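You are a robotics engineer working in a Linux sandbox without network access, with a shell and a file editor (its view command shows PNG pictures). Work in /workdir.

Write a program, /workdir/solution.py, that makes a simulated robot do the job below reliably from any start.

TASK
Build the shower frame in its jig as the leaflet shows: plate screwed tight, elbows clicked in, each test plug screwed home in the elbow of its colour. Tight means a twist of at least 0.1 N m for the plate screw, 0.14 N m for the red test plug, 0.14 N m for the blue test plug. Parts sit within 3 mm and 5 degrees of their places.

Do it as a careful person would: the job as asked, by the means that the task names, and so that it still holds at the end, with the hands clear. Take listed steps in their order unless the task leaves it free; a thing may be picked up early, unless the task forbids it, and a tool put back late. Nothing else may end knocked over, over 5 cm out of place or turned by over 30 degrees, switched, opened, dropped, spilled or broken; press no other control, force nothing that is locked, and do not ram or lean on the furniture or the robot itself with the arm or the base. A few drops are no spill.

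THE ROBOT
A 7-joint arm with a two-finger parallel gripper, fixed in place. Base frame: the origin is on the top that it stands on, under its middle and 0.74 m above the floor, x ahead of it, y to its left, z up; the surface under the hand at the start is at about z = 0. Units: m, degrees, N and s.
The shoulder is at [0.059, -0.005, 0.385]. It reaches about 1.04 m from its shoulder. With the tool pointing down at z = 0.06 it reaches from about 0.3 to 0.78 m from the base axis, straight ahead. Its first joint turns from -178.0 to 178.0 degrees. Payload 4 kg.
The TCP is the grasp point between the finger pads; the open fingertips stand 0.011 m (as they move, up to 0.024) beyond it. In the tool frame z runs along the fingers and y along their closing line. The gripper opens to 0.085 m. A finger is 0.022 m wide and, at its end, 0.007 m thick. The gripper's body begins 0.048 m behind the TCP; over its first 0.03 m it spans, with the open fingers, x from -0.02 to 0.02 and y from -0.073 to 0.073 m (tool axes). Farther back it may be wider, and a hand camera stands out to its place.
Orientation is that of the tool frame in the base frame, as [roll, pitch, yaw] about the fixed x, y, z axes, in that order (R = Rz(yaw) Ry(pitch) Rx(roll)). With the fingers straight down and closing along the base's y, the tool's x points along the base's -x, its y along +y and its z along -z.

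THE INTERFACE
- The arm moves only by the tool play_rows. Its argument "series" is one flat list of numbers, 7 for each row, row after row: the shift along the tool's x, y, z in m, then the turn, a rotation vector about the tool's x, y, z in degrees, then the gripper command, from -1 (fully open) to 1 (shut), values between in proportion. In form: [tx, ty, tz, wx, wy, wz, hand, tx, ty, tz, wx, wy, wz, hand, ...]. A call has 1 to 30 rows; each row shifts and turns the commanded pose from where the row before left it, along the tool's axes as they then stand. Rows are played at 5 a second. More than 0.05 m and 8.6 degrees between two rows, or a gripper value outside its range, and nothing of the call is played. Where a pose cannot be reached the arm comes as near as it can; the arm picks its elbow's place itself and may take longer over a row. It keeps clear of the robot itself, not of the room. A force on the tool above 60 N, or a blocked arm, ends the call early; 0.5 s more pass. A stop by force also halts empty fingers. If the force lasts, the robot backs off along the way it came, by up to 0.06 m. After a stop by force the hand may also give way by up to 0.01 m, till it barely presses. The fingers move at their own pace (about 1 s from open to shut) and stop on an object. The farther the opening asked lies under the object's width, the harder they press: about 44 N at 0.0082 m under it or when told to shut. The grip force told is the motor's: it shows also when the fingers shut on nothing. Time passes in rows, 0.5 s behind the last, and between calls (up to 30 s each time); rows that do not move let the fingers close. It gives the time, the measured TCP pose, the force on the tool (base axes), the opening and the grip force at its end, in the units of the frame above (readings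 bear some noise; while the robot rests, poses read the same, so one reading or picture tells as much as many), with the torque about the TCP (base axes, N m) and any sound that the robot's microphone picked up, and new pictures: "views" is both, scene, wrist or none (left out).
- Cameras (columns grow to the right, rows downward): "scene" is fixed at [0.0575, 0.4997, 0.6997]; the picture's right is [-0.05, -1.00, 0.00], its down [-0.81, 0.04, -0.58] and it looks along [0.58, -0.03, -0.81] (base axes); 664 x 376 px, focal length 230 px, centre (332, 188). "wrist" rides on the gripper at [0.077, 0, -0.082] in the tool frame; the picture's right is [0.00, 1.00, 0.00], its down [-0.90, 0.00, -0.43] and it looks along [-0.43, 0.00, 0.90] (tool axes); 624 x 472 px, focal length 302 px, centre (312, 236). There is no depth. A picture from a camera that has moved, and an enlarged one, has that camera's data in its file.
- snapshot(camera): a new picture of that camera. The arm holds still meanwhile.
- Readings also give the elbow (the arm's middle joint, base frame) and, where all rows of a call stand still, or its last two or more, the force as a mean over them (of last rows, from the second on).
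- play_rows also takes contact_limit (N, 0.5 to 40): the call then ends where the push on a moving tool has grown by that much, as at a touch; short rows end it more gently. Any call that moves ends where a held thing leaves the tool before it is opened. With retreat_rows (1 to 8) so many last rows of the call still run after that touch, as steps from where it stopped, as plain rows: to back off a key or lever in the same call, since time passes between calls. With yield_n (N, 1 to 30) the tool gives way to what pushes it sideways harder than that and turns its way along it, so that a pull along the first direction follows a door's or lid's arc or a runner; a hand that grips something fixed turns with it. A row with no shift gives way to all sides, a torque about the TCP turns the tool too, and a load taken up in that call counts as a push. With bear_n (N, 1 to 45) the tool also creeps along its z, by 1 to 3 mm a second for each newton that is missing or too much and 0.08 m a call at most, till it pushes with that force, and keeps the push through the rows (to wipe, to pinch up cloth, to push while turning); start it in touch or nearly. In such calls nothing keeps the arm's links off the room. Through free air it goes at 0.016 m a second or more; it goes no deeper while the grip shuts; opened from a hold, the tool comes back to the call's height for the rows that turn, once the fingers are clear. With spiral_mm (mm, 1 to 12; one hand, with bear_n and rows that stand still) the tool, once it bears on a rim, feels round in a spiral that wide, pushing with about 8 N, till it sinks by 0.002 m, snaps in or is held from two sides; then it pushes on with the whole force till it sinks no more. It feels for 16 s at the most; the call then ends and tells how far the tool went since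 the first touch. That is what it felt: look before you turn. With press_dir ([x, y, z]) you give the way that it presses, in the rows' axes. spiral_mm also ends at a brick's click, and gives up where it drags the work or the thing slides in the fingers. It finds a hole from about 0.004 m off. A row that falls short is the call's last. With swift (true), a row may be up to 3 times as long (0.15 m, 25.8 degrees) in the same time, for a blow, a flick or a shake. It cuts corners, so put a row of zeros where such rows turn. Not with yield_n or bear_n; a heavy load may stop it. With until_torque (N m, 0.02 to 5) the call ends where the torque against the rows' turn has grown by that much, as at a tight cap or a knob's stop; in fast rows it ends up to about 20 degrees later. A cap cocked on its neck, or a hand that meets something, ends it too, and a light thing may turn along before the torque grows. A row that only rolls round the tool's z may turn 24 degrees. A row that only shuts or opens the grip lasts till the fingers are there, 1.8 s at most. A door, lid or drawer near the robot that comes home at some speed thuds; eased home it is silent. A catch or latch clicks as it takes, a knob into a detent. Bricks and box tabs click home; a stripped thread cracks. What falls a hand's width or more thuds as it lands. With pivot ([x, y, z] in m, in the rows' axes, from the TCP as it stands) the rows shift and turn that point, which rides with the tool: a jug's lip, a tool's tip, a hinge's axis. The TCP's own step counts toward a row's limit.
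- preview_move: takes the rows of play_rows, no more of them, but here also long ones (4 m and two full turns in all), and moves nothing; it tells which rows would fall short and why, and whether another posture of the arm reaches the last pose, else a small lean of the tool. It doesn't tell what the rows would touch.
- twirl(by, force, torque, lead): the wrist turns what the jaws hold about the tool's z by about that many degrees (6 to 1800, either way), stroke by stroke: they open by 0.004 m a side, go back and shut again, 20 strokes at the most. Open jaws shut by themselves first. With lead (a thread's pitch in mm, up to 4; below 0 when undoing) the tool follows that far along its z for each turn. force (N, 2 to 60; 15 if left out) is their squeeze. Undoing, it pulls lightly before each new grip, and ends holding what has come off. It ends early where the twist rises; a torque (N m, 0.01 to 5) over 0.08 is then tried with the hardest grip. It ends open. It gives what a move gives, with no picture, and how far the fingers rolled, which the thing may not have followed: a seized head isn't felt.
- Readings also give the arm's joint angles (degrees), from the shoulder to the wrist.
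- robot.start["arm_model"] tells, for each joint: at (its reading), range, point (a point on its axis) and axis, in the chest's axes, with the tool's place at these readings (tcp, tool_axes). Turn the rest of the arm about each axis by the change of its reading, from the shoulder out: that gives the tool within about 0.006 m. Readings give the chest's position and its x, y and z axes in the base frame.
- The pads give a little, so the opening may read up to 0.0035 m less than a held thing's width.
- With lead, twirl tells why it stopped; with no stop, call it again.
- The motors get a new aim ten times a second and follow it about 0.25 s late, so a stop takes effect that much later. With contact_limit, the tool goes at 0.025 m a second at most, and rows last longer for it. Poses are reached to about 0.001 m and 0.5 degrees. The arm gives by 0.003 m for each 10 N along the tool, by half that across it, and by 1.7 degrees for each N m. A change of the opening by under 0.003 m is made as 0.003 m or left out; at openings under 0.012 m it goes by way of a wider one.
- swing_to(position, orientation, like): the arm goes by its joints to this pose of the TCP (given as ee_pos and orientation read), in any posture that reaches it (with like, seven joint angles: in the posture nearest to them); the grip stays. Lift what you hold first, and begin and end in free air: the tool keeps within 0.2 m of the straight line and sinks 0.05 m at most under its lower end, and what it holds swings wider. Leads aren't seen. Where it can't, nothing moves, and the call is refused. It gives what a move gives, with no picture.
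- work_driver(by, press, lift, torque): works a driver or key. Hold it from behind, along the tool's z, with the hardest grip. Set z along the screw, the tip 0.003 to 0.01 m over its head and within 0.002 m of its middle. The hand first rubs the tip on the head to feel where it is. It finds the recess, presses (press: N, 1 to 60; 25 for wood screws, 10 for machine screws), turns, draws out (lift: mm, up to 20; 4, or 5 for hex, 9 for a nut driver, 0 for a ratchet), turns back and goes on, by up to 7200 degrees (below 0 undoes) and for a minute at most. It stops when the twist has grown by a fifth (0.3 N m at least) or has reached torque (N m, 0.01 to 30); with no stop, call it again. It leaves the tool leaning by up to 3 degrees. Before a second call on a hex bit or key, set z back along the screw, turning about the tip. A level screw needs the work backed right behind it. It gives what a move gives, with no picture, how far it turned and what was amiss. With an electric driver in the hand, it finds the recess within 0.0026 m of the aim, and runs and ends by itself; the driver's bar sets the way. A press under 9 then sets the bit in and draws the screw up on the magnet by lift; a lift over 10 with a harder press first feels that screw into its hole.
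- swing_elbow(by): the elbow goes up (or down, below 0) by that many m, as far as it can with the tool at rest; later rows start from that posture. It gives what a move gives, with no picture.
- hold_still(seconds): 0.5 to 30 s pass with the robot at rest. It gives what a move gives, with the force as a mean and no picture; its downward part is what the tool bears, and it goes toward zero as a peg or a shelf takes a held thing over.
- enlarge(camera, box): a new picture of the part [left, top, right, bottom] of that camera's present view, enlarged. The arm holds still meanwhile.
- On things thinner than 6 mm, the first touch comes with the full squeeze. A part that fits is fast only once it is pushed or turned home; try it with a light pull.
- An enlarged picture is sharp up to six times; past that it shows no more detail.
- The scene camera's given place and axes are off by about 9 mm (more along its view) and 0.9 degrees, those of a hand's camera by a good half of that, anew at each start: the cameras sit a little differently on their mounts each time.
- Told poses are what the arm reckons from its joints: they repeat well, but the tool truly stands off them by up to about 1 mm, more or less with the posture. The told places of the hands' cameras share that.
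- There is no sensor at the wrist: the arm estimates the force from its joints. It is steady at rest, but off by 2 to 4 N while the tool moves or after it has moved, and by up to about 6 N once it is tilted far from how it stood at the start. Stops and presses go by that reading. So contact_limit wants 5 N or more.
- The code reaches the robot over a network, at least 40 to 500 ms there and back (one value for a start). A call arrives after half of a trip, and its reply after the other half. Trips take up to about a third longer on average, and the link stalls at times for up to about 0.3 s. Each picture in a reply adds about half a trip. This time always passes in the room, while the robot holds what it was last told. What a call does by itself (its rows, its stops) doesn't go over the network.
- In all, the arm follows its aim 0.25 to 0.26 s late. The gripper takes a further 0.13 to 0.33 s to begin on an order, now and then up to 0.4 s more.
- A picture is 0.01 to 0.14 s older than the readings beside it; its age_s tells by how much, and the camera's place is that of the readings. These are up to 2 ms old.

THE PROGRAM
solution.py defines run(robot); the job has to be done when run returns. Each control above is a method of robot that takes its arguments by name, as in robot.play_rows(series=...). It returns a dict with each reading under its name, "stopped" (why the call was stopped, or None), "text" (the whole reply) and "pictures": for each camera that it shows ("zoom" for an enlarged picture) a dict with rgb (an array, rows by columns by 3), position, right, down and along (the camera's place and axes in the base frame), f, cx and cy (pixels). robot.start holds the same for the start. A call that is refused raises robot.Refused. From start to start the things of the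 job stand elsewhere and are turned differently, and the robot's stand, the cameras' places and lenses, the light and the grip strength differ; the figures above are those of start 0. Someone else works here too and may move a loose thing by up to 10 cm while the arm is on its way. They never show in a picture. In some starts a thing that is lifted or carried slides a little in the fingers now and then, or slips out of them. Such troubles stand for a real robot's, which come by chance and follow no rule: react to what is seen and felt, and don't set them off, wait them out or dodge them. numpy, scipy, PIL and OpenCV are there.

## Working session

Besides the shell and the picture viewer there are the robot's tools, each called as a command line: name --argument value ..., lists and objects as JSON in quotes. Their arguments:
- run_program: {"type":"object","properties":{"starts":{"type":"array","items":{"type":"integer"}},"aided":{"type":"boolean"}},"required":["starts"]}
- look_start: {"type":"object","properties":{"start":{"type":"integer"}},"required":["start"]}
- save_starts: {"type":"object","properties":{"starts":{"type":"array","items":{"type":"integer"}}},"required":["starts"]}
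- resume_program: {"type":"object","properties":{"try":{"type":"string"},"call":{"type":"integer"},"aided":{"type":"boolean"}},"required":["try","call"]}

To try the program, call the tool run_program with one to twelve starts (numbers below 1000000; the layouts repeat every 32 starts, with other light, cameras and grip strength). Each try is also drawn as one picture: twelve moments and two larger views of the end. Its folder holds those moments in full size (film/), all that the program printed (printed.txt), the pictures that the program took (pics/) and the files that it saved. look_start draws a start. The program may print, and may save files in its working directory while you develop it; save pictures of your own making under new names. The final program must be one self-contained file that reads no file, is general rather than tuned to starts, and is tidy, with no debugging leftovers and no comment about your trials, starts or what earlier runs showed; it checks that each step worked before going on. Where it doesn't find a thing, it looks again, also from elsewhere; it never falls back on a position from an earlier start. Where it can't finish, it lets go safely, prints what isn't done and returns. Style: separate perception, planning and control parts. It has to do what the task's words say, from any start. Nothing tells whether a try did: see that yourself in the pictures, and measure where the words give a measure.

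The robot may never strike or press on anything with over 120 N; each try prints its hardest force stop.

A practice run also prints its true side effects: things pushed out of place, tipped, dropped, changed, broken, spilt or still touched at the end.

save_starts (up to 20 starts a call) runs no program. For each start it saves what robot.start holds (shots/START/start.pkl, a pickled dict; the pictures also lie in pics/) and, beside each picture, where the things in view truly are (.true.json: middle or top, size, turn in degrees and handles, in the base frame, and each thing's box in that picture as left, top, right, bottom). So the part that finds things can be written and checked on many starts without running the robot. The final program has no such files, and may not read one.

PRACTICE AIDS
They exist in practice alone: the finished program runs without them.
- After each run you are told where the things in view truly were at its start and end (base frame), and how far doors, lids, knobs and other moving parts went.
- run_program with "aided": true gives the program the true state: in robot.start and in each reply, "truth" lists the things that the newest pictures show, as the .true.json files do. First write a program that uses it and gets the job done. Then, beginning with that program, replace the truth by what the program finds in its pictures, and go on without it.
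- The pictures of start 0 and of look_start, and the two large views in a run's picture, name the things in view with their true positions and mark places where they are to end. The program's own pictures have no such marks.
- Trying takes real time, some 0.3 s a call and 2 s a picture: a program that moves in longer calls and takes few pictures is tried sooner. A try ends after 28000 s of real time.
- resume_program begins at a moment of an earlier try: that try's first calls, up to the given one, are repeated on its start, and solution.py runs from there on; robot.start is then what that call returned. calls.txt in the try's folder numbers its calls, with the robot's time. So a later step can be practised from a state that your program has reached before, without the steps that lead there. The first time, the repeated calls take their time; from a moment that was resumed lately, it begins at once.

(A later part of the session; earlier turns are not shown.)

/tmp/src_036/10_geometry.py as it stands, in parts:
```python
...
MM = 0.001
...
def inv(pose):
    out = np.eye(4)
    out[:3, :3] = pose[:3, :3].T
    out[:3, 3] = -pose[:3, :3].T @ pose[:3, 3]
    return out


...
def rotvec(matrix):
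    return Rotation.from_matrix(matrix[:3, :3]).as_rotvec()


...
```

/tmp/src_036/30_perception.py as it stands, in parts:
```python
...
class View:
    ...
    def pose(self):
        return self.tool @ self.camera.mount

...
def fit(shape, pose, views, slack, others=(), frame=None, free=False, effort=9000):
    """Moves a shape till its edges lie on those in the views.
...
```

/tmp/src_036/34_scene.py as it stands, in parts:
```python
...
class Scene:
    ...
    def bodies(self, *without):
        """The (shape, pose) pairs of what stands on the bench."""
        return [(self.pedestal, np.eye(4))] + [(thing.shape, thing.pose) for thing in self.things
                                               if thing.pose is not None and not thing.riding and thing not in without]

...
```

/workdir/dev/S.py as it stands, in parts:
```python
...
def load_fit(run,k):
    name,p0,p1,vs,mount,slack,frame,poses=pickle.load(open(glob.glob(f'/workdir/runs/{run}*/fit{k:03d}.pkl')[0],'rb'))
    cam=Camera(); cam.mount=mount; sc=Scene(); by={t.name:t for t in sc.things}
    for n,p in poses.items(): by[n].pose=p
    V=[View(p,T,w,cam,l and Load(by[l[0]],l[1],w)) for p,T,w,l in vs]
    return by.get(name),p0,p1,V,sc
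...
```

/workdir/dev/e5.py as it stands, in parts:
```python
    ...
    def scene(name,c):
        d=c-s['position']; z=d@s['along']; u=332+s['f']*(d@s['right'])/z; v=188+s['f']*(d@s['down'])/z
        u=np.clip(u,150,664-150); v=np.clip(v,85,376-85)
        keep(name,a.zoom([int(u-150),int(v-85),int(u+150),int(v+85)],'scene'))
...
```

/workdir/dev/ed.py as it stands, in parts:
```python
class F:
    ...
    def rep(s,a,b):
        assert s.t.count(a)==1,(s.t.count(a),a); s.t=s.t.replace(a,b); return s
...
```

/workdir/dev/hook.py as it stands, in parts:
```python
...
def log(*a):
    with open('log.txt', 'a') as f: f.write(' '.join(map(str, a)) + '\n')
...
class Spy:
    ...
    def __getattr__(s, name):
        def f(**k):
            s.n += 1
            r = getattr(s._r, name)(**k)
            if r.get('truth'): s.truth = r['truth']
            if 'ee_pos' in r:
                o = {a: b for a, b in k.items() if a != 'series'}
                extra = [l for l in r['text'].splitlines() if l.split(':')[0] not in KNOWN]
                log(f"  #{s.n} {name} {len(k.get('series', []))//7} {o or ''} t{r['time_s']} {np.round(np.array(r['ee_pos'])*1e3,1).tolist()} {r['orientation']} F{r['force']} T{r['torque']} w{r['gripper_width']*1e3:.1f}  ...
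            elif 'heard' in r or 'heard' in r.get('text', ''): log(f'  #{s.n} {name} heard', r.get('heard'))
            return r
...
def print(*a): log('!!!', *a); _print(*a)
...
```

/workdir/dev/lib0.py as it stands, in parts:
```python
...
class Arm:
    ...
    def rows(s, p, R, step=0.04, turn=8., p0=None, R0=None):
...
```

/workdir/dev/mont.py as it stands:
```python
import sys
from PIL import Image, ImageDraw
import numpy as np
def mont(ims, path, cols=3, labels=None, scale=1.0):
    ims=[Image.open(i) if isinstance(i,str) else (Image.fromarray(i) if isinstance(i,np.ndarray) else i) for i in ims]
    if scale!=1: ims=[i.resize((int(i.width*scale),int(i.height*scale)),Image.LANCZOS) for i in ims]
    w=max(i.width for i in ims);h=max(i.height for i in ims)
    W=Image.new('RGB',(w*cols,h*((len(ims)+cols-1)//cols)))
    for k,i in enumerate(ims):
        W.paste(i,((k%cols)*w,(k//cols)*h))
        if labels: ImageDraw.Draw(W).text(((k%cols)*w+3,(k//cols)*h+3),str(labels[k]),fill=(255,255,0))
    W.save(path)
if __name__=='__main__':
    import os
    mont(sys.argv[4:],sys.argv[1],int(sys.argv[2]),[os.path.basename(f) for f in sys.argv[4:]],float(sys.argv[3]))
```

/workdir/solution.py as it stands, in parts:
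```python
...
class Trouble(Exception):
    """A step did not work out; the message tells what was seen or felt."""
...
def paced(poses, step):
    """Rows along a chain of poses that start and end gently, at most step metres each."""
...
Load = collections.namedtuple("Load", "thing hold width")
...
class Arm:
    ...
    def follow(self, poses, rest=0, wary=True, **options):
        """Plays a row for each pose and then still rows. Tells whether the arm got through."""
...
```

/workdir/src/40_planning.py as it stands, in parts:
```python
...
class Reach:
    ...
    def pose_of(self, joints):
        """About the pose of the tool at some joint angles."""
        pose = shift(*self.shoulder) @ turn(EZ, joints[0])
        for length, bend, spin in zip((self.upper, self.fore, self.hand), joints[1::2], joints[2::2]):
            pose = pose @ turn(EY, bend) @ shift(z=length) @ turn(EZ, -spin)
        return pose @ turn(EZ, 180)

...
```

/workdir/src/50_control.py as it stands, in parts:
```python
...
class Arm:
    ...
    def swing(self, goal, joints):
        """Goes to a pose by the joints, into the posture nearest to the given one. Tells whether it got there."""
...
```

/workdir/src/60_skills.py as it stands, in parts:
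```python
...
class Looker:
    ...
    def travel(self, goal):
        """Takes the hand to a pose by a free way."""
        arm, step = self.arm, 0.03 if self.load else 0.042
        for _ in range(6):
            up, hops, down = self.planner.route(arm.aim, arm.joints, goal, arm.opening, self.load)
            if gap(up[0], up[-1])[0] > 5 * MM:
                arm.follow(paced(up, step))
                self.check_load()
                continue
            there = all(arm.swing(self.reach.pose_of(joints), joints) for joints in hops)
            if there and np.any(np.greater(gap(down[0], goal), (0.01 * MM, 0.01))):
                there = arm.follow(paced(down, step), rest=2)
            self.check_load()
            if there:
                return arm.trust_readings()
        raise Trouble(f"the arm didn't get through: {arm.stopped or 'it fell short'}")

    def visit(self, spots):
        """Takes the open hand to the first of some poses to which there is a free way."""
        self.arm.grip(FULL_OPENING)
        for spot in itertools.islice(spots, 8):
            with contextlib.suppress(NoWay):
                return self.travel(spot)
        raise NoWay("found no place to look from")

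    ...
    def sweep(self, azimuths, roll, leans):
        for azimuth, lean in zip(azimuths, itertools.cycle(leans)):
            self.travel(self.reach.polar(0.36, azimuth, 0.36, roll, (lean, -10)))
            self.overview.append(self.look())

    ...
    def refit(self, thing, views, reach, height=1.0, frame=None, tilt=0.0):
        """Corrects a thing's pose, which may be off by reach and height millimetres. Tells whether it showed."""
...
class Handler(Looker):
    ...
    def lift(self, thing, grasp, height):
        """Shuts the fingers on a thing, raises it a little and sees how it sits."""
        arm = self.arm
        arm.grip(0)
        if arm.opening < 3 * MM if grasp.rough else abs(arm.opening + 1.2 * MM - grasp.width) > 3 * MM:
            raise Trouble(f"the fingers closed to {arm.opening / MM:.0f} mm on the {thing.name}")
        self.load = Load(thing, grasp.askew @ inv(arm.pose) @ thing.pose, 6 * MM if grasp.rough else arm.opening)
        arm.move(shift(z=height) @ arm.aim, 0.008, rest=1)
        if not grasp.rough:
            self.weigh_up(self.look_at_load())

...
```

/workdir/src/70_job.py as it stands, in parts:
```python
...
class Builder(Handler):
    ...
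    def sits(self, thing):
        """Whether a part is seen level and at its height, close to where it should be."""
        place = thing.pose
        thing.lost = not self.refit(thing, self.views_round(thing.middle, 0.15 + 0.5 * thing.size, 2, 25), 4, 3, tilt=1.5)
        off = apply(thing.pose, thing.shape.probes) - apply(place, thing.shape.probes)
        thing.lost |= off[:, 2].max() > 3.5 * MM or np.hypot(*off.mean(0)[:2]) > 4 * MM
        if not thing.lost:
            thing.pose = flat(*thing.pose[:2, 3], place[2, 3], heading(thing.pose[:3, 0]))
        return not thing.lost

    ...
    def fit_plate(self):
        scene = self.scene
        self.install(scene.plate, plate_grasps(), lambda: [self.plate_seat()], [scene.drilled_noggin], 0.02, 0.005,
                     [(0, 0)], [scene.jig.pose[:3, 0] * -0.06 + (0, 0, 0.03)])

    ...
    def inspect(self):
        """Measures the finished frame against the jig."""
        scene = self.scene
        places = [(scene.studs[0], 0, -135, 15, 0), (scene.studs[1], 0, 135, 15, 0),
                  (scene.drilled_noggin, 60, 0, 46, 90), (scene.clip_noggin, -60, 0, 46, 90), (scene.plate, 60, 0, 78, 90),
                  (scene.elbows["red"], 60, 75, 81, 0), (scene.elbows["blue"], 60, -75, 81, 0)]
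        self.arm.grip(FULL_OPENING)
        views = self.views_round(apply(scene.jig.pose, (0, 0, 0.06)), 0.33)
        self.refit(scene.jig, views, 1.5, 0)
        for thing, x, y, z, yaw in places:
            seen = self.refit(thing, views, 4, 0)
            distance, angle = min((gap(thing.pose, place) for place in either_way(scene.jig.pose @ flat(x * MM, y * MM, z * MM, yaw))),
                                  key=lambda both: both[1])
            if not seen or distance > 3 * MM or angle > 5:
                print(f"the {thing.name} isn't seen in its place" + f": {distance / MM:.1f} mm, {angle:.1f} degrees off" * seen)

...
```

```bash
cd /workdir/dev && cat > t24.py <<'EOF'
from S import *
t,p0,p1,V,sc=load_fit('036_start125',13)
print([v.pose[:3,3]*1e3 for v in V],[v.pose[:3,2] for v in V])
for th in [t,*sc.studs,sc.jig]:
    P=p0 if th is t else th.pose
    if th is not t: t.pose=p0
    for vs in (V,V[:1],V[1:]):
        f=fit(th.shape,P,vs,(4*MM,4*MM,3*MM,1.5,1.5,2),sc.bodies(th),P)
        print(th.name,len(vs),round(f.support,2),f.count,(f.pose-P)[:3,3]*1e3,np.degrees(rotvec(inv(P)@f.pose)))
EOF
python t24.py; ./L 036_start117 19 | cut -c1-200 | head -30;  grep 'truth' ../runs/036_start117/log.txt | tail -1 | cut -c1-900
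```

```text
[array([371.53, 207.57, 368.36]), array([429.8,  55.8, 367.5])] [array([-0.07, -0.42, -0.9 ]), array([-0.34,  0.27, -0.9 ])]
drilled noggin 2 0.74 822 [0.18 0.04 2.67] [ 0.1  -0.35  0.01]
drilled noggin 1 0.71 353 [ 0.3  -0.01  1.92] [ 0.1  -0.03  0.09]
drilled noggin 1 0.78 470 [-0.06 -0.04  1.53] [-0.22 -0.33 -0.02]
first stud 2 0.7 733 [ 0.21 -0.36  1.39] [-0.14  0.28 -0.18]
first stud 1 0.76 304 [-0.09 -0.16 -0.21] [-0.15  0.03 -0.1 ]
first stud 1 0.73 381 [-0.35  0.01  1.35] [-0.39  0.24 -0.3 ]
second stud 2 0.72 678 [ 0.31 -0.09  1.41] [-0.58 -0.14  0.09]
second stud 1 0.74 339 [ 0.17 -1.03  0.32] [-0.7   0.06 -0.11]
second stud 1 0.73 339 [-0.29 -0.02  0.83] [-0.37  0.15  0.04]
jig 2 0.75 983 [-0.33  0.41 -0.17] [-0.05 -0.37  0.01]
jig 1 0.83 389 [ 0.25 -0.02 -0.67] [-0.29 -0.28  0.05]
jig 1 0.79 578 [-0.69  0.81 -0.6 ] [ 0.11  0.04 -0.01]
=== 19 inspection of the frame (call 801,cpu 85)
  #802 p 1  t1686.9 [316.8,-115.3,178.8] [179.9,-0.1,-6.5] F[-1.7,0.1,0.8] w85.0 g0
  #803 p 8  t1689.5 [346.2,-27.3,290.3] [-179.7,0.0,-5.0] F[-2.9,-2.2,1.2] w85.0 g0
  #805 p 12  t1693.3 [331.2,-40.4,289.8] [179.9,0.2,-65.0] F[-1.4,0.0,1.5] w85.0 g0
  #807 p 20  t1698.8 [339.9,-6.5,289.5] [179.8,0.0,55.1] F[-3.2,-0.9,-0.2] w85.0 g0
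 fit118 refit jig s0.61 n935 (326.0 -22.0 -0.5 y-45.12 t0.0) d[ 0.52 -0.31  0.  ][ 0.    0.   -0.07]
 fit119 refit second stud s0.64 n717 (231.3 -116.9 15.4 y-45.19 t0.0) d[-0.3   0.08  0.  ][ 0.    0.   -0.08]
 fit120 refit first stud s0.64 n743 (422.7 72.9 15.9 y-45.11 t0.0) d[ 0.4  -0.47  0.  ][ 0.    0.   -0.11]
 fit121 refit drilled noggin s0.71 n468 (369.3 -63.8 47.2 y44.57 t0.0) d[-0.22  0.85  0.  ][ 0.    0.   -0.34]
 fit122 refit clip noggin s0.66 n1678 (285.1 20.6 46.7 y44.79 t0.0) d[0.63 0.72 0.  ][ 0.    0.   -0.09]
 fit123 refit mixer plate s0.69 n2036 (370.3 -63.4 79.2 y-135.27 t0.0) d[ 0.46 -0.66  0.  ][ 0.    0.   -0.39]
 fit124 refit red elbow s0.53 n954 (423.8 -10.8 83.2 y135.37 t0.0) d[0.18 0.38 0.  ][ 0.    0.   -0.32]
!!! the red elbow isn't seen in its place: 3.6 mm,0.5 degrees off
 fit125 refit blue elbow s0.57 n971 (317.9 -116.2 83.2 y135.33 t0.0) d[0.   0.18 0.  ][ 0.    0.   -0.04]
!!! the blue elbow isn't seen in its place: 4.0 mm,0.4 degrees off
  truth housed stud [0.422,0.074,0.047] -45.0 t0; housed stud [0.231,-0.117,0.047] -45.0 t0; drilled noggin [0.369,-0.064,0.062] 45.0 t0; clip noggin [0.285,0.021,0.075] 45.0 t0; mixer plate [0.37,-0.
  #809 p 12  t1702.9 [419.4,-8.4,330.3] [-179.9,0.1,-1.4] F[-1.4,0.6,1.4] w85.0 g0

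  truth housed stud [0.422, 0.074, 0.047] -45.0 t0; housed stud [0.231, -0.117, 0.047] -45.0 t0; drilled noggin [0.369, -0.064, 0.062] 45.0 t0; clip noggin [0.285, 0.021, 0.075] 45.0 t0; mixer plate [0.37, -0.063, 0.088] -135.0 t0; plate screw [0.351, -0.081, 0.075] 15.0 t0; red elbow tail [0.366, 0.047, 0.101] -135.0 t0; red test plug [0.423, -0.01, 0.129] 90.0 t0; plate screw [0.387, -0.046, 0.075] 15.0 t0; blue elbow tail [0.259, -0.059, 0.101] -135.0 t0; blue test plug [0.317, -0.116, 0.129] 0.0 t0; leaflet [0.561, -0.264, 0.133] -135.0 t0;
```

```bash
cd /workdir && for r in 118 124 127; do echo == $r; grep -n -B2 -A1 'heard.*pop' runs/036_start$r/log.txt | sed 's/ q\[.*\] ez0...//; s/, /,/g' | cut -c1-260; grep -n '^===\|heard.*pop' runs/036_start$r/log.txt | grep -B1 pop | grep === | cut -c1-60; done
```

```text
== 118
713-  #675 play_rows 23  t1426.3 [356.1,-7.5,172.9] [179.6,-0.9,-90.1] F[1.0,-1.2,-0.9] T[0.16,0.14,-0.21] w9.9 g67
714-  #677 play_rows 5  t1428.7 [355.7,-7.5,165.2] [179.6,-0.9,-90.1] F[-0.2,-1.0,-0.3] T[0.17,-0.1,0.02] w9.9 g67
715:  #678 play_rows 7 {'contact_limit': 6} t1431.0 [355.7,-7.7,156.8] [179.9,-1.4,-90.2] F[-0.6,-1.0,0.0] T[0.06,-0.17,-0.08] w9.9 g66 heard: pop stopped in row 7: the force on the tool changed by as much as was asked; the commanded pose now lies on the row's
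716-  #679 play_rows 1  t1432.5 [355.9,-7.7,156.9] [179.9,-1.3,-90.2] F[-0.6,-0.9,0.1] T[0.06,-0.18,-0.08] w19.5 g0 heard: snap
700:=== 17 blue test plug in its elbow (call 661, cpu 80)
== 124
771-  #734 play_rows 4  t1411.6 [355.4,40.4,172.9] [179.9,0.2,118.9] F[0.2,-1.2,1.2] T[0.25,-0.13,-0.02] w13.3 g0
772-  #735 play_rows 7 {'contact_limit': 6} t1413.6 [355.4,40.2,153.3] [179.8,0.2,118.9] F[-0.4,-0.1,1.5] T[0.05,-0.21,0.03] w13.3 g0
773:  #736 play_rows 30 {'until_torque': 0.3} t1415.1 [355.7,39.4,153.0] [-179.7,-0.3,103.8] F[-1.0,-2.6,0.2] T[0.0,-0.45,0.23] w15.9 g15 heard: pop stopped in row 4: the torque grew by the amount asked; the commanded pose is now the measured one
774-  #737 play_rows 1  t1416.7 [355.6,39.4,153.1] [-179.8,-0.2,113.1] F[-0.2,-1.7,0.5] T[0.17,-0.3,-0.14] w12.9 g0 heard: snap stopped in row 1: the held thing left the tool; the commanded pose is now the measured one
713:=== 18 blue test plug tight (call 676, cpu 68)
== 127
620-  #589 play_rows 25  t1305.0 [357.9,243.3,177.0] [179.3,0.2,0.2] F[1.7,0.0,0.1] T[-0.02,0.03,0.15] w9.9 g53
621-  #591 play_rows 5  t1307.7 [356.8,242.3,167.9] [179.7,1.2,0.2] F[0.6,0.2,0.8] T[-0.01,-0.1,-0.04] w9.9 g54
622:  #592 play_rows 7 {'contact_limit': 6} t1310.2 [357.4,242.3,160.2] [179.6,1.1,0.2] F[0.1,-0.1,5.3] T[-0.05,-0.2,0.1] w9.9 g54 heard: pop
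623-  #593 play_rows 1  t1311.8 [357.9,242.5,159.3] [179.5,1.2,0.2] F[1.5,0.6,1.7] T[-0.07,0.1,0.02] w19.6 g0 heard: snap
605:=== 15 red test plug in its elbow (call 573, cpu 68)
```

```bash
cd /workdir/dev && cat > /tmp/e2.py <<'EOF'
from ed import F
with F('src/60_skills.py') as f:
    f.rep('''            there = all(arm.swing(self.reach.pose_of(joints), joints) for joints in hops)
''','''            there = all(self.hop(joints) for joints in hops)
''')
    f.rep('''    def visit(self, spots):''','''    def hop(self, joints):
        """Swings the arm into a posture or, if that is refused, takes the tool along the same way by rows."""
        arm, reach = self.arm, self.reach
        try:
            return arm.swing(reach.pose_of(joints), joints)
        except arm.robot.Refused:
            return arm.follow(paced([arm.aim, *reach.sweep(arm.joints, joints)[1:]], 0.03), rest=2)

    def visit(self, spots):''')
    f.rep('''        if arm.opening < 3 * MM if grasp.rough else abs(arm.opening + 1.2 * MM - grasp.width) > 3 * MM:
            raise Trouble(f"the fingers closed to {arm.opening / MM:.0f} mm on the {thing.name}")
        self.load = Load(thing, grasp.askew @ inv(arm.pose) @ thing.pose, 6 * MM if grasp.rough else arm.opening)
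''','''        wider = 2 * MM + 0.035 * abs(grasp.askew[1, 2])
        if not (3 * MM < arm.opening if grasp.rough else -4 * MM < arm.opening - grasp.width < wider):
            raise Trouble(f"the fingers closed to {arm.opening / MM:.0f} mm on the {thing.name}")
        width = 6 * MM if grasp.rough else min(arm.opening, grasp.width)
        self.load = Load(thing, grasp.askew @ inv(arm.pose) @ thing.pose, width)
''')
with F('src/70_job.py') as f:
    f.rep("off[:, 2].max() > 3.5 * MM","off[:, 2].max() > 5.5 * MM")
    f.rep("[(0, 0)], [scene.jig.pose[:3, 0] * -0.06 + (0, 0, 0.03)])","[(0, 0)], [scene.jig.pose[:3, 0] * -0.06 + (0, 0, 0.03)], above=3.5 * MM)")
    f.rep('''            seen = self.refit(thing, views, 4, 0)
''','''            thing.pose[2, 3] = scene.jig.pose[2, 3] + z * MM
            seen = self.refit(thing, views, 4, 0)
''')
with F('dev/hook.py') as f:
    f.rep("            r = getattr(s._r, name)(**k)\n","            try: r = getattr(s._r, name)(**k)\n            except s.Refused as e: log(f'  #{s.n} {name} REFUSED', k, e); raise\n")
    f.rep("o = {a: b for a, b in k.items() if a != 'series'}","o = {a: np.round(b).astype(int).tolist() if a == 'like' else b for a, b in k.items() if a not in ('series', 'position', 'orientation')}")
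EOF
PYTHONPATH=. python /tmp/e2.py && cd .. && python dev/build.py dev/hook.py && python -c "import ast;ast.parse(open('solution.py').read())"
```

```text
(no output)
```

run_program --starts '[128,129,130,131,132,133,134,135,136,137,151]' --aided true

```text
start 128: the program ran to its end; ended at 2055 s after 903 calls; force stops 0; side effects: none; picture: runs/038_start128/film.png
truly, at the start (base frame, m): housed stud middle [0.274, 0.603, 0.032], turned -19.0 degrees; housed stud middle [0.362, -0.053, 0.032], turned -180.0 degrees; drilled noggin middle [0.423, 0.498, 0.016], turned 1.0 degrees; clip noggin middle [0.234, 0.396, 0.029], turned 174.0 degrees; mixer plate middle [0.467, 0.236, 0.01], turned -97.0 degrees; red elbow tail middle [0.206, -0.218, 0.02], turned -88.0 degrees; red test plug middle [0.39, -0.211, 0.019], turned -92.0 degrees; blue elbow tail middle [0.214, -0.143, 0.02], turned -99.0 degrees; blue test plug middle [0.475, -0.167, 0.019], turned -16.0 degrees; leaflet middle [0.623, 0.16, 0.133], turned -90.0 degrees
truly, at the end (base frame, m): housed stud middle [0.296, 0.301, 0.047], turned 0.0 degrees; housed stud middle [0.295, 0.031, 0.047], turned 180.0 degrees; drilled noggin middle [0.355, 0.166, 0.062], turned 90.0 degrees; clip noggin middle [0.235, 0.165, 0.075], turned -90.0 degrees; mixer plate middle [0.355, 0.166, 0.088], turned -91.0 degrees; plate screw middle [0.355, 0.141, 0.075], turned 97.0 degrees; red elbow tail middle [0.275, 0.241, 0.101], turned -90.0 degrees; red test plug middle [0.356, 0.241, 0.129], turned -31.0 degrees; plate screw middle [0.355, 0.191, 0.075], turned 43.0 degrees; blue elbow tail middle [0.273, 0.091, 0.101], turned -90.0 degrees; blue test plug middle [0.354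, 0.091, 0.129], turned -133.0 degrees; leaflet middle [0.623, 0.16, 0.133], turned -90.0 degrees
blue test plug in its elbow: found no way to take the blue test plug
BUILT

start 129: the program ran to its end; ended at 1634 s after 835 calls; force stops 0; side effects: none; picture: runs/038_start129/film.png
truly, at the start (base frame, m): housed stud middle [0.343, 0.677, 0.032], turned 63.0 degrees; housed stud middle [0.313, -0.054, 0.032], turned -6.0 degrees; drilled noggin middle [0.352, 0.501, 0.016], turned -4.0 degrees; clip noggin middle [0.323, 0.392, 0.029], turned 4.0 degrees; mixer plate middle [0.479, 0.231, 0.01], turned -80.0 degrees; plate screw middle [0.476, -0.081, 0.004], turned 70.0 degrees; red elbow tail middle [0.168, -0.22, 0.02], turned -93.0 degrees; red test plug middle [0.456, -0.254, 0.019], turned -168.0 degrees; blue elbow tail middle [0.275, -0.145, 0.02], turned -102.0 degrees; blue test plug middle [0.599, -0.166, 0.019], turned 107.0 degrees; leaflet middle [0.634, 0.165, 0.133], turned -90.0 degrees
truly, at the end (base frame, m): housed stud middle [0.296, 0.3, 0.047], turned 0.0 degrees; housed stud middle [0.295, 0.03, 0.047], turned 0.0 degrees; drilled noggin middle [0.356, 0.164, 0.062], turned 90.0 degrees; clip noggin middle [0.235, 0.165, 0.075], turned -90.0 degrees; mixer plate middle [0.355, 0.165, 0.088], turned -90.0 degrees; plate screw middle [0.356, 0.189, 0.075], turned 32.0 degrees; red elbow tail middle [0.275, 0.24, 0.101], turned -90.0 degrees; red test plug middle [0.355, 0.24, 0.129], turned 179.0 degrees; plate screw middle [0.355, 0.139, 0.075], turned 65.0 degrees; blue elbow tail middle [0.274, 0.09, 0.101], turned -90.0 degrees; blue test plug middle [0.355, 0.09, 0.131], turned -137.0 degrees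; leaflet middle [0.634, 0.165, 0.133], turned -90.0 degrees
BUILT

start 130: the program ran to its end; ended at 1703 s after 890 calls; force stops 0; side effects: none; picture: runs/038_start130/film.png
truly, at the start (base frame, m): housed stud middle [0.078, 0.391, 0.032], turned -147.0 degrees; housed stud middle [0.47, -0.155, 0.032], turned 39.0 degrees; drilled noggin middle [0.224, 0.38, 0.016], turned 40.0 degrees; clip noggin middle [0.239, 0.267, 0.029], turned -133.0 degrees; mixer plate middle [0.454, 0.213, 0.01], turned -52.0 degrees; plate screw middle [0.748, 0.039, 0.004], turned -133.0 degrees; red elbow tail middle [0.582, -0.28, 0.02], turned -48.0 degrees; red test plug middle [0.732, -0.085, 0.019], turned -139.0 degrees; plate screw middle [0.654, -0.07, 0.004], turned 126.0 degrees; blue elbow tail middle [0.555, -0.196, 0.02], turned -57.0 degrees; blue test plug middle [0.816, -0.068, 0.019], turned 157.0 degrees; leaflet middle [0.615, 0.283, 0.133], turned -45.0 degrees
truly, at the end (base frame, m): housed stud middle [0.28, 0.139, 0.047], turned -135.0 degrees; housed stud middle [0.47, -0.053, 0.047], turned 45.0 degrees; drilled noggin middle [0.417, 0.086, 0.062], turned -45.0 degrees; clip noggin middle [0.332, 0.001, 0.075], turned 135.0 degrees; mixer plate middle [0.417, 0.086, 0.088], turned -45.0 degrees; plate screw middle [0.435, 0.068, 0.075], turned 97.0 degrees; red elbow tail middle [0.307, 0.082, 0.101], turned -45.0 degrees; red test plug middle [0.364, 0.139, 0.129], turned 180.0 degrees; plate screw middle [0.4, 0.103, 0.075], turned -82.0 degrees; blue elbow tail middle [0.412, -0.024, 0.101], turned -45.0 degrees; blue test plug middle [0.47, 0.033, 0.129], turned 151.0 degrees; leaflet middle [0.615, 0.283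, 0.133], turned -45.0 degrees
BUILT

start 131: the program ran to its end; ended at 1853 s after 845 calls; force stops 0; side effects: none; picture: runs/038_start131/film.png
truly, at the start (base frame, m): housed stud middle [0.239, 0.642, 0.032], turned -88.0 degrees; housed stud middle [0.314, -0.043, 0.032], turned -1.0 degrees; drilled noggin middle [0.32, 0.485, 0.016], turned 0.0 degrees; clip noggin middle [0.312, 0.409, 0.029], turned -5.0 degrees; mixer plate middle [0.478, 0.207, 0.01], turned -88.0 degrees; plate screw middle [0.48, 0.344, 0.004], turned 76.0 degrees; red elbow tail middle [0.251, -0.21, 0.02], turned -91.0 degrees; red test plug middle [0.569, -0.005, 0.019], turned 119.0 degrees; plate screw middle [0.454, -0.042, 0.004], turned 110.0 degrees; blue elbow tail middle [0.31, -0.125, 0.02], turned -87.0 degrees; blue test plug middle [0.482, -0.178, 0.019], turned 174.0 degrees; leaflet middle [0.628, 0.255, 0.133], turned -90.0 degrees
truly, at the end (base frame, m): housed stud middle [0.296, 0.301, 0.047], turned -180.0 degrees; housed stud middle [0.295, 0.031, 0.047], turned 0.0 degrees; drilled noggin middle [0.356, 0.166, 0.062], turned 90.0 degrees; clip noggin middle [0.236, 0.165, 0.075], turned -90.0 degrees; mixer plate middle [0.356, 0.165, 0.088], turned -91.0 degrees; plate screw middle [0.356, 0.191, 0.075], turned 28.0 degrees; red elbow tail middle [0.276, 0.24, 0.101], turned -90.0 degrees; red test plug middle [0.357, 0.24, 0.129], turned 151.0 degrees; plate screw middle [0.355, 0.141, 0.075], turned 47.0 degrees; blue elbow tail middle [0.274, 0.09, 0.101], turned -90.0 degrees; blue test plug middle [0.355, 0.09, 0.129], turned -180.0 degrees; leaflet middle [0.628, 0.255, 0.133], turned -90.0 degrees
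BUILT

start 132: the program ran to its end; ended at 1751 s after 879 calls; force stops 0; side effects: none; picture: runs/038_start132/film.png
truly, at the start (base frame, m): housed stud middle [0.399, 0.658, 0.032], turned -158.0 degrees; housed stud middle [0.351, -0.085, 0.032], turned 1.0 degrees; drilled noggin middle [0.326, 0.534, 0.016], turned -7.0 degrees; clip noggin middle [0.272, 0.404, 0.029], turned -9.0 degrees; mixer plate middle [0.466, 0.215, 0.01], turned -88.0 degrees; plate screw middle [0.513, 0.081, 0.004], turned -117.0 degrees; red elbow tail middle [0.237, -0.203, 0.02], turned -91.0 degrees; red test plug middle [0.47, -0.175, 0.019], turned 33.0 degrees; plate screw middle [0.421, -0.169, 0.004], turned -66.0 degrees; blue elbow tail middle [0.269, -0.145, 0.02], turned -90.0 degrees; blue test plug middle [0.554, -0.167, 0.019], turned -8.0 degrees; leaflet middle [0.634, 0.165, 0.133], turned -90.0 degrees
truly, at the end (base frame, m): housed stud middle [0.296, 0.301, 0.047], turned 180.0 degrees; housed stud middle [0.295, 0.031, 0.047], turned 0.0 degrees; drilled noggin middle [0.355, 0.166, 0.062], turned 90.0 degrees; clip noggin middle [0.235, 0.166, 0.075], turned 90.0 degrees; mixer plate middle [0.354, 0.166, 0.088], turned -91.0 degrees; plate screw middle [0.355, 0.141, 0.075], turned 64.0 degrees; red elbow tail middle [0.274, 0.241, 0.101], turned -90.0 degrees; red test plug middle [0.355, 0.241, 0.129], turned 0.0 degrees; plate screw middle [0.355, 0.191, 0.075], turned 25.0 degrees; blue elbow tail middle [0.272, 0.091, 0.101], turned -90.0 degrees; blue test plug middle [0.353, 0.091, 0.129], turned -59.0 degrees; leaflet middle [0.634, 0.165, 0.133], turned -90.0 degrees
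BUILT

start 133: the program ran to its end; ended at 1684 s after 901 calls; force stops 0; side effects: none; picture: runs/038_start133/film.png
truly, at the start (base frame, m): housed stud middle [0.229, 0.558, 0.032], turned -3.0 degrees; housed stud middle [0.279, -0.06, 0.032], turned 8.0 degrees; drilled noggin middle [0.32, 0.489, 0.016], turned 0.0 degrees; clip noggin middle [0.333, 0.419, 0.029], turned -2.0 degrees; mixer plate middle [0.458, 0.26, 0.01], turned -91.0 degrees; plate screw middle [0.524, -0.158, 0.004], turned 86.0 degrees; red elbow tail middle [0.24, -0.224, 0.02], turned -93.0 degrees; red test plug middle [0.512, -0.036, 0.019], turned -117.0 degrees; plate screw middle [0.468, 0.108, 0.004], turned 69.0 degrees; blue elbow tail middle [0.238, -0.153, 0.02], turned -97.0 degrees; blue test plug middle [0.46, -0.174, 0.019], turned -132.0 degrees; orange screwdriver middle [0.392, -0.322, 0.015], turned -10.0 degrees
truly, at the end (base frame, m): housed stud middle [0.296, 0.301, 0.047], turned 0.0 degrees; housed stud middle [0.296, 0.031, 0.047], turned 0.0 degrees; drilled noggin middle [0.356, 0.166, 0.062], turned 90.0 degrees; clip noggin middle [0.236, 0.166, 0.075], turned 90.0 degrees; mixer plate middle [0.355, 0.167, 0.088], turned -90.0 degrees; plate screw middle [0.356, 0.141, 0.075], turned -98.0 degrees; red elbow tail middle [0.275, 0.242, 0.101], turned -89.0 degrees; red test plug middle [0.355, 0.242, 0.129], turned -179.0 degrees; plate screw middle [0.356, 0.191, 0.075], turned -56.0 degrees; blue elbow tail middle [0.274, 0.092, 0.101], turned -89.0 degrees; blue test plug middle [0.355, 0.092, 0.129], turned -174.0 degrees; leaflet middle [0.623, 0.242, 0.133], turned -91.0 degrees
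second plate screw run down: the second plate screw doesn't show in its insert
BUILT

start 134: the program ran to its end; ended at 1586 s after 824 calls; force stops 0; side effects: none; picture: runs/038_start134/film.png
truly, at the start (base frame, m): housed stud middle [0.394, 0.715, 0.032], turned -165.0 degrees; housed stud middle [0.294, 0.045, 0.032], turned 9.0 degrees; drilled noggin middle [0.237, 0.588, 0.016], turned -2.0 degrees; clip noggin middle [0.298, 0.502, 0.029], turned 4.0 degrees; mixer plate middle [0.465, 0.316, 0.01], turned -97.0 degrees; plate screw middle [0.488, 0.067, 0.004], turned -137.0 degrees; red elbow tail middle [0.278, -0.116, 0.02], turned -85.0 degrees; red test plug middle [0.507, -0.017, 0.019], turned 117.0 degrees; plate screw middle [0.436, -0.008, 0.004], turned -107.0 degrees; blue elbow tail middle [0.258, -0.036, 0.02], turned -86.0 degrees; blue test plug middle [0.531, -0.124, 0.019], turned 49.0 degrees; leaflet middle [0.63, 0.309, 0.133], turned -89.0 degrees
truly, at the end (base frame, m): housed stud middle [0.296, 0.401, 0.047], turned 180.0 degrees; housed stud middle [0.295, 0.131, 0.047], turned 0.0 degrees; drilled noggin middle [0.355, 0.266, 0.062], turned 90.0 degrees; clip noggin middle [0.236, 0.266, 0.075], turned 90.0 degrees; mixer plate middle [0.354, 0.266, 0.088], turned -90.0 degrees; plate screw middle [0.355, 0.241, 0.075], turned 47.0 degrees; red elbow tail middle [0.273, 0.341, 0.101], turned -90.0 degrees; red test plug middle [0.354, 0.341, 0.129], turned 150.0 degrees; plate screw middle [0.355, 0.291, 0.075], turned 67.0 degrees; blue elbow tail middle [0.273, 0.191, 0.101], turned -90.0 degrees; blue test plug middle [0.354, 0.191, 0.129], turned 0.0 degrees; leaflet middle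 [0.63, 0.309, 0.133], turned -89.0 degrees
BUILT

start 135: the program ran to its end; ended at 1686 s after 889 calls; force stops 0; side effects: none; picture: runs/038_start135/film.png
truly, at the start (base frame, m): housed stud middle [0.324, 0.635, 0.032], turned 166.0 degrees; housed stud middle [0.269, -0.065, 0.032], turned 2.0 degrees; drilled noggin middle [0.419, 0.497, 0.016], turned 0.0 degrees; clip noggin middle [0.257, 0.393, 0.029], turned -178.0 degrees; mixer plate middle [0.488, 0.269, 0.01], turned -89.0 degrees; red elbow tail middle [0.21, -0.199, 0.02], turned -89.0 degrees; red test plug middle [0.486, -0.137, 0.019], turned -127.0 degrees; plate screw middle [0.417, -0.04, 0.004], turned -42.0 degrees; blue elbow tail middle [0.274, -0.126, 0.02], turned -90.0 degrees; blue test plug middle [0.489, -0.073, 0.019], turned 99.0 degrees; leaflet middle [0.634, 0.165, 0.133], turned -90.0 degrees
truly, at the end (base frame, m): housed stud middle [0.296, 0.301, 0.047], turned 180.0 degrees; housed stud middle [0.295, 0.031, 0.047], turned 0.0 degrees; drilled noggin middle [0.356, 0.166, 0.062], turned 90.0 degrees; clip noggin middle [0.235, 0.166, 0.075], turned -90.0 degrees; mixer plate middle [0.356, 0.165, 0.088], turned -90.0 degrees; plate screw middle [0.356, 0.191, 0.075], turned 62.0 degrees; red elbow tail middle [0.275, 0.24, 0.101], turned -90.0 degrees; red test plug middle [0.356, 0.24, 0.129], turned 180.0 degrees; plate screw middle [0.355, 0.141, 0.075], turned 23.0 degrees; blue elbow tail middle [0.274, 0.091, 0.101], turned -90.0 degrees; blue test plug middle [0.355, 0.09, 0.129], turned 123.0 degrees; leaflet middle [0.634, 0.165, 0.133], turned -90.0 degrees
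second plate screw in its insert: can't make out the second plate screw in the fingers
BUILT

start 136: the program ran to its end; ended at 1701 s after 861 calls; force stops 0; side effects: none; picture: runs/038_start136/film.png
truly, at the start (base frame, m): housed stud middle [0.251, 0.676, 0.032], turned 154.0 degrees; housed stud middle [0.356, -0.07, 0.032], turned -8.0 degrees; drilled noggin middle [0.348, 0.516, 0.016], turned -3.0 degrees; clip noggin middle [0.321, 0.407, 0.029], turned -5.0 degrees; mixer plate middle [0.487, 0.21, 0.01], turned -85.0 degrees; plate screw middle [0.453, 0.03, 0.004], turned -8.0 degrees; red elbow tail middle [0.167, -0.221, 0.02], turned -89.0 degrees; red test plug middle [0.463, -0.18, 0.019], turned 136.0 degrees; plate screw middle [0.543, -0.098, 0.004], turned -116.0 degrees; blue elbow tail middle [0.237, -0.154, 0.02], turned -89.0 degrees; blue test plug middle [0.396, -0.153, 0.019], turned 71.0 degrees; leaflet middle [0.634, 0.165, 0.133], turned -90.0 degrees
truly, at the end (base frame, m): housed stud middle [0.295, 0.301, 0.047], turned 0.0 degrees; housed stud middle [0.295, 0.031, 0.047], turned 0.0 degrees; drilled noggin middle [0.355, 0.166, 0.062], turned 90.0 degrees; clip noggin middle [0.235, 0.165, 0.075], turned -90.0 degrees; mixer plate middle [0.355, 0.165, 0.088], turned -90.0 degrees; plate screw middle [0.355, 0.141, 0.075], turned 63.0 degrees; red elbow tail middle [0.274, 0.24, 0.101], turned -90.0 degrees; red test plug middle [0.355, 0.24, 0.129], turned 150.0 degrees; plate screw middle [0.355, 0.191, 0.075], turned 63.0 degrees; blue elbow tail middle [0.274, 0.09, 0.101], turned -90.0 degrees; blue test plug middle [0.355, 0.09, 0.129], turned 120.0 degrees; leaflet middle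 [0.634, 0.165, 0.133], turned -90.0 degrees
second plate screw run down: the second plate screw doesn't show in its insert
BUILT

start 137: the program ran to its end; ended at 1910 s after 924 calls; force stops 0; side effects: none; picture: runs/038_start137/film.png
truly, at the start (base frame, m): housed stud middle [0.309, 0.768, 0.032], turned 14.0 degrees; housed stud middle [0.31, 0.039, 0.032], turned -7.0 degrees; drilled noggin middle [0.262, 0.58, 0.016], turned 2.0 degrees; clip noggin middle [0.23, 0.488, 0.029], turned -5.0 degrees; mixer plate middle [0.461, 0.352, 0.01], turned -84.0 degrees; plate screw middle [0.452, 0.082, 0.004], turned -44.0 degrees; red elbow tail middle [0.428, -0.194, 0.02], turned -1.0 degrees; red test plug middle [0.535, -0.154, 0.019], turned -150.0 degrees; plate screw middle [0.46, -0.051, 0.004], turned -43.0 degrees; blue elbow tail middle [0.286, -0.078, 0.02], turned -116.0 degrees; blue test plug middle [0.551, -0.04, 0.019], turned -99.0 degrees; leaflet middle [0.621, 0.277, 0.133], turned -88.0 degrees; orange screwdriver middle [0.284, -0.205, 0.015], turned -7.0 degrees
truly, at the end (base frame, m): housed stud middle [0.295, 0.401, 0.047], turned 0.0 degrees; housed stud middle [0.295, 0.131, 0.047], turned 0.0 degrees; drilled noggin middle [0.355, 0.266, 0.062], turned 90.0 degrees; clip noggin middle [0.235, 0.266, 0.075], turned 90.0 degrees; mixer plate middle [0.354, 0.266, 0.088], turned -90.0 degrees; plate screw middle [0.355, 0.291, 0.075], turned 98.0 degrees; red elbow tail middle [0.273, 0.341, 0.101], turned -90.0 degrees; red test plug middle [0.354, 0.341, 0.129], turned 180.0 degrees; plate screw middle [0.355, 0.241, 0.075], turned 63.0 degrees; blue elbow tail middle [0.274, 0.191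, 0.101], turned -90.0 degrees; blue test plug middle [0.355, 0.191, 0.129], turned -180.0 degrees; leaflet middle [0.621, 0.277, 0.133], turned -88.0 degrees
blue test plug tight: the blue test plug doesn't go home
BUILT

start 151: the program ran to its end; ended at 1665 s after 834 calls; force stops 0; side effects: none; picture: runs/038_start151/film.png
truly, at the start (base frame, m): housed stud middle [0.328, 0.612, 0.032], turned -109.0 degrees; housed stud middle [0.257, -0.125, 0.032], turned -1.0 degrees; drilled noggin middle [0.338, 0.444, 0.016], turned 1.0 degrees; clip noggin middle [0.294, 0.341, 0.029], turned 11.0 degrees; mixer plate middle [0.48, 0.152, 0.01], turned -89.0 degrees; plate screw middle [0.452, -0.297, 0.004], turned -47.0 degrees; red elbow tail middle [0.183, -0.269, 0.02], turned 96.0 degrees; red test plug middle [0.427, -0.083, 0.019], turned -160.0 degrees; plate screw middle [0.48, -0.145, 0.004], turned 14.0 degrees; blue elbow tail middle [0.305, -0.193, 0.02], turned -83.0 degrees; blue test plug middle [0.525, -0.18, 0.019], turned 81.0 degrees; leaflet middle [0.634, 0.115, 0.133], turned -90.0 degrees
truly, at the end (base frame, m): housed stud middle [0.296, 0.25, 0.047], turned 180.0 degrees; housed stud middle [0.295, -0.02, 0.047], turned 0.0 degrees; drilled noggin middle [0.355, 0.115, 0.062], turned 90.0 degrees; clip noggin middle [0.235, 0.114, 0.075], turned 90.0 degrees; mixer plate middle [0.356, 0.115, 0.088], turned -90.0 degrees; plate screw middle [0.355, 0.14, 0.075], turned 26.0 degrees; red elbow tail middle [0.275, 0.19, 0.101], turned -90.0 degrees; red test plug middle [0.356, 0.19, 0.129], turned -120.0 degrees; plate screw middle [0.355, 0.09, 0.075], turned 26.0 degrees; blue elbow tail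 middle [0.275, 0.04, 0.101], turned -90.0 degrees; blue test plug middle [0.355, 0.04, 0.129], turned 121.0 degrees; leaflet middle [0.634, 0.115, 0.133], turned -90.0 degrees
BUILT
```

```bash
cd /workdir; dev/R 038; grep -c REFUSED runs/038*/log.txt | tr '\n' ' '; dev/L 038_start129 17 19 | grep -v '^  #[0-9]* p [0-9]*  t.* g0$' | cut -c1-230 | tail -50
```

```text
038_start128 25 29 30 29 29 26 61 110 48 59 3 56 43 38 35 21 79 87 87  cpu 127 sounds: snap snap 
038_start129 25 29 34 27 29 27 83 87 48 53 3 68 49 37 36 21 96 21 54  cpu 89 sounds: snap snap 
038_start130 21 32 31 29 28 27 83 110 60 59 14 50 49 37 35 24 85 22 86  cpu 83 sounds: snap snap 
038_start131 25 29 30 29 29 26 81 89 54 53 3 50 55 36 38 25 78 22 85  cpu 86 sounds: snap snap 
038_start132 25 31 32 27 29 27 79 83 55 59 3 56 43 38 38 22 105 22 97  cpu 92 sounds: snap snap 
038_start133 26 29 32 29 45 27 105 85 50 54 3 56 61 40 37 22 85 22 85  cpu 94 sounds: snap snap 
038_start134 25 29 34 27 29 28 66 68 56 53 3 66 49 36 36 23 80 22 86  cpu 77 sounds: snap snap 
038_start135 25 29 30 29 29 26 81 115 54 53 14 50 55 38 38 22 89 24 80  cpu 95 sounds: snap snap 
038_start136 25 44 30 27 29 25 82 84 54 60 14 50 57 37 35 22 78 22 78  cpu 101 sounds: snap snap 
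038_start137 26 29 36 27 30 27 85 89 56 59 3 50 49 34 36 22 79 22 157  cpu 92 sounds: snap snap 
038_start151 26 30 29 27 29 26 65 67 60 53 14 51 55 38 37 21 87 24 87  cpu 76 sounds: snap snap 
runs/038_start128/log.txt:3 runs/038_start129/log.txt:3 runs/038_start130/log.txt:2 runs/038_start131/log.txt:1 runs/038_start132/log.txt:1 runs/038_start133/log.txt:2 runs/038_start134/log.txt:3 runs/038_start135/log.txt:1 runs/038_start136/log.txt:1 runs/038_start137/log.txt:7 runs/038_start151/log.txt:2 === 17 blue test plug in its elbow (call 752,cpu 86)
  #754 swing_to 0 {'like': [13,18,0,126,0,36,94]} t1457.0 [364.0,71.1,221.4] [179.7,-0.2,107.1] F[-0.7,0.6,1.6] w84.8 g0
 fit103 refit blue elbow s0.58 n382 (354.8 90.0 82.0 y179.57 t0.0) d[-0.33 -0.44  0.  ][ 0.    0.   -0.34]
  #756 swing_to 0 {'like': [-16,52,0,84,0,44,-56]} t1466.0 [588.8,-153.7,104.0] [-180.0,0.0,-72.4] F[-1.1,1.0,3.3] w84.8 g0
 fit104 refit blue test plug s0.65 n223 (598.0 -165.6 -1.8 y107.46 t0.0) d[-1.05 -0.99 -3.  ][ 0.    0.   -0.23]
 fit105 refit blue test plug s0.67 n271 (598.0 -165.3 -2.3 y106.97 t0.0) d[ 0.28 -0.12 -0.5 ][ 0.   0.  -0.5]
  #762 p 8 {cl9} t1473.9 [598.2,-165.0,40.3] [-180.0,0.0,-72.9] F[-2.0,0.6,3.4] w30.4 g0
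  #763 p 1  t1475.6 [598.0,-164.9,40.1] [-180.0,0.0,-72.9] F[-2.0,0.6,3.4] w9.9 g43
  #764 p 5  t1477.2 [598.2,-165.2,52.8] [-180.0,0.0,-72.9] F[-2.5,0.7,1.6] w9.9 g43
  #766 p 5  t1479.4 [597.8,-165.0,129.0] [-180.0,0.0,-72.9] F[-1.1,0.0,0.8] w9.9 g43
  #767 swing_to 0 {'like': [17,24,0,130,0,26,-77]} t1482.6 [354.2,90.0,177.5] [-179.8,0.1,-59.8] F[1.3,0.3,1.5] w9.9 g43
  #769 p 5  t1484.7 [354.5,90.3,168.9] [-179.7,-0.5,-59.7] F[0.6,-0.8,1.2] w9.9 g43
  #770 p 7 {cl6} t1486.7 [354.8,90.4,159.5] [-179.7,-0.5,-59.7] F[-0.7,1.0,0.7] w9.9 g43
 fit106 refit blue test plug s0.74 n266 (354.2 90.2 113.6 y119.54 t0.0) d[ 0.49  0.47 -1.46][ 0.    0.   -0.46]
  truth housed stud [0.296,0.3,0.047] 0.0 t0; housed stud [0.295,0.03,0.047] 0.0 t0; drilled noggin [0.356,0.164,0.062] 90.0 t0; clip noggin [0.235,0.165,0.075] -90.0 t0; mixer plate [0.355,0.165,0.088] -90.0 t0; plate screw [0.35
=== 18 blue test plug tight (call 773,cpu 88)
  #775 swing_to 0 {'like': [17,23,0,130,0,27,103]} t1501.0 [354.4,90.6,183.9] [179.9,0.1,119.6] F[0.4,0.8,0.8] w13.4 g0
 fit107 refit blue test plug s0.69 n234 (354.9 89.3 113.7 y119.28 t0.0) d[-1.09 -0.21  0.09][ 0.    0.   -0.25]
  #778 p 6 {cl6} t1504.6 [354.0,89.2,157.8] [180.0,0.1,119.0] F[-1.2,1.0,2.0] w13.4 g0
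  #779 p 13 {'until_torque': 0.3} t1508.3 [354.8,89.3,158.3] [180.0,0.3,-70.8] F[-1.6,-0.8,1.3] w14.1 g1
  #784 swing_to 0 {'like': [16,40,0,93,0,48,-77]} t1516.8 [539.0,141.5,187.3] [179.9,0.4,-60.4] F[-1.1,0.8,3.0] w13.4 g0
  #785 swing_to 0 {'like': [17,40,0,93,0,47,102]} t1526.5 [538.8,144.8,182.5] [179.9,0.0,118.8] F[0.2,1.5,3.4] w13.4 g0
  #786 swing_to 0 {'like': [17,23,0,130,0,27,102]} t1529.0 [354.6,89.0,182.3] [179.8,0.0,118.8] F[0.6,0.9,1.0] w13.4 g0
 fit108 refit blue test plug s0.69 n237 (354.8 89.2 112.8 y-61.02 t0.0) d[ 0.1  -0.18  0.04][ 0.    0.   -0.22]
  #789 p 7 {cl6} t1532.7 [354.9,89.3,157.3] [179.9,0.0,118.8] F[0.4,1.1,4.4] w13.4 g0
  #790 p 13 {'until_torque': 0.3} t1536.0 [354.9,89.4,157.1] [-179.8,0.1,-70.9] F[1.0,-0.9,2.3] w14.1 g1
  #795 swing_to 0 {'like': [16,40,0,93,0,47,-77]} t1544.5 [539.9,140.4,186.4] [-180.0,-0.2,-61.1] F[0.5,1.2,2.1] w13.4 g0
  #796 swing_to 0 {'like': [17,40,0,93,0,47,102]} t1554.3 [538.1,144.7,181.7] [179.9,0.1,118.8] F[-0.9,0.9,1.5] w13.4 g0
  #797 swing_to 0 {'like': [17,23,0,130,0,27,102]} t1556.8 [354.6,88.7,181.6] [179.8,0.1,118.8] F[0.9,0.8,1.0] w13.4 g0
 fit109 refit blue test plug s0.67 n238 (354.9 89.0 111.9 y118.85 t0.0) d[-0.18 -0.03 -0.01][ 0.    0.   -0.25]
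  #800 p 6 {cl6} t1560.4 [354.9,89.0,156.4] [179.9,0.1,118.8] F[-2.7,0.9,2.2] w13.4 g0
  #801 p 13 {'until_torque': 0.3} t1563.7 [354.8,89.3,156.4] [-179.9,0.2,-71.2] F[-1.4,0.9,1.7] w14.1 g1
  #806 swing_to 0 {'like': [16,40,0,93,0,48,-77]} t1572.6 [539.6,140.5,186.2] [-180.0,0.1,-61.4] F[-2.4,-0.1,3.3] w13.4 g0
  #807 swing_to 0 {'like': [17,40,0,93,0,47,102]} t1582.4 [538.9,144.5,181.0] [179.8,0.0,118.5] F[-3.0,1.5,1.4] w13.4 g0
  #808 swing_to 0 {'like': [17,23,0,130,0,27,102]} t1584.8 [354.9,89.0,181.4] [179.7,0.0,118.4] F[-2.6,1.7,2.0] w13.4 g0
 fit110 refit blue test plug s0.65 n238 (354.7 89.3 111.3 y-61.63 t0.0) d[-0.29 -0.01  0.31][ 0.    0.   -0.43]
  #811 p 7 {cl6} t1588.7 [354.9,89.0,155.4] [-179.8,-0.2,118.4] F[-2.1,0.9,3.0] w13.4 g0
  #812 p 30 {'until_torque': 0.3} t1594.0 [354.9,89.3,154.8] [-179.7,0.1,42.1] F[0.2,0.1,1.8] w13.4 g0 stopped in row 14: the torque grew by the amount asked; the commanded pose is now the measured one
 fit111 refit blue test plug s0.70 n231 (354.4 89.1 110.6 y-132.22 t0.0) d[ 0.32 -0.15 -0.4 ][ 0.    0.   -4.32]
  #820 p 6 {cl6} t1604.4 [354.1,89.0,155.1] [180.0,-0.1,47.5] F[0.8,0.9,2.6] w13.4 g0
  #821 p 10 {'until_torque': 0.3} t1606.3 [353.9,88.7,154.8] [-180.0,-0.1,33.5] F[-2.2,1.6,1.1] w13.4 g0 stopped in row 6: the torque grew by the amount asked; the commanded pose is now the measured one
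 fit112 refit blue test plug s0.68 n233 (354.4 89.1 110.2 y-137.70 t0.0) d[ 0.03 -0.07 -0.4 ][ 0.   0.  -1.2]
  truth housed stud [0.296,0.3,0.047] 0.0 t0; housed stud [0.295,0.03,0.047] 0.0 t0; drilled noggin [0.356,0.164,0.062] 90.0 t0; clip noggin [0.235,0.165,0.075] -90.0 t0; mixer plate [0.355,0.165,0.088] -90.0 t0; plate screw [0.35
```

```bash
cd /workdir && dev/L 038_start129 c809 19 x | cut -c1-200; grep -h REFUSED runs/038*/log.txt | sed 's/.*}//' | cut -c1-150 | sed 's/[0-9.]\+/N/g' | sort | uniq -c; for d in runs/038*; do echo "$d $(grep "until_torque': 0.3" $d/log.txt | sed 's/.*play_rows \([0-9]*\) .*ez0.../\1/; s/ stopped in row \([0-9]*\).*/:\1/' | tr '\n' ' ')"; done
```

```text
     26  it found no way there; nothing moved
runs/038_start128 13 13 13 30 30 30:30 10:7 11 13 13 30 30 30 30:8 10:7 
runs/038_start129 13 13 13:4 10 13 30 30 30:23 10:6 13 13 13 30:14 10:6 
runs/038_start130 8 13 13 30 30 30 30:17 10:6 7 13 13 13 30 30 30:18 10:6 
runs/038_start131 13 13 13 30 30 30:30 10:8 8 13 13 13 30 30 30:15 10:7 
runs/038_start132 7 13 13:3 10 10 30 30 30 30:20 10:6 13:3 10 13 13 13 30 30 30:26 10:7 
runs/038_start133 7 13 13 30 30 30 30:19 10:7 8 13 13 30 30 30 30:15 10:7 
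runs/038_start134 13 13 13 30 30 30:30 10:8 7 13 13 13 30 30 30:18 10:8 
runs/038_start135 7 13 13 13 30 30 30:19 10:7 13 13 13 13 30 30:30 10:6 
runs/038_start136 13 13 13 13 30 30:30 10:7 13 13 13 30 30 30:30 10:7 
runs/038_start137 13 13 13 30 30 30:30 10:5 7 13 13 30 30:5 10 24:5 10 19 30 30:3 10 26:13 10:8 15:5 10:6 
runs/038_start151 11 13 13 30 30 30 30:8 10:7 13 13 13 30 30 30 30:4 10:7 
```

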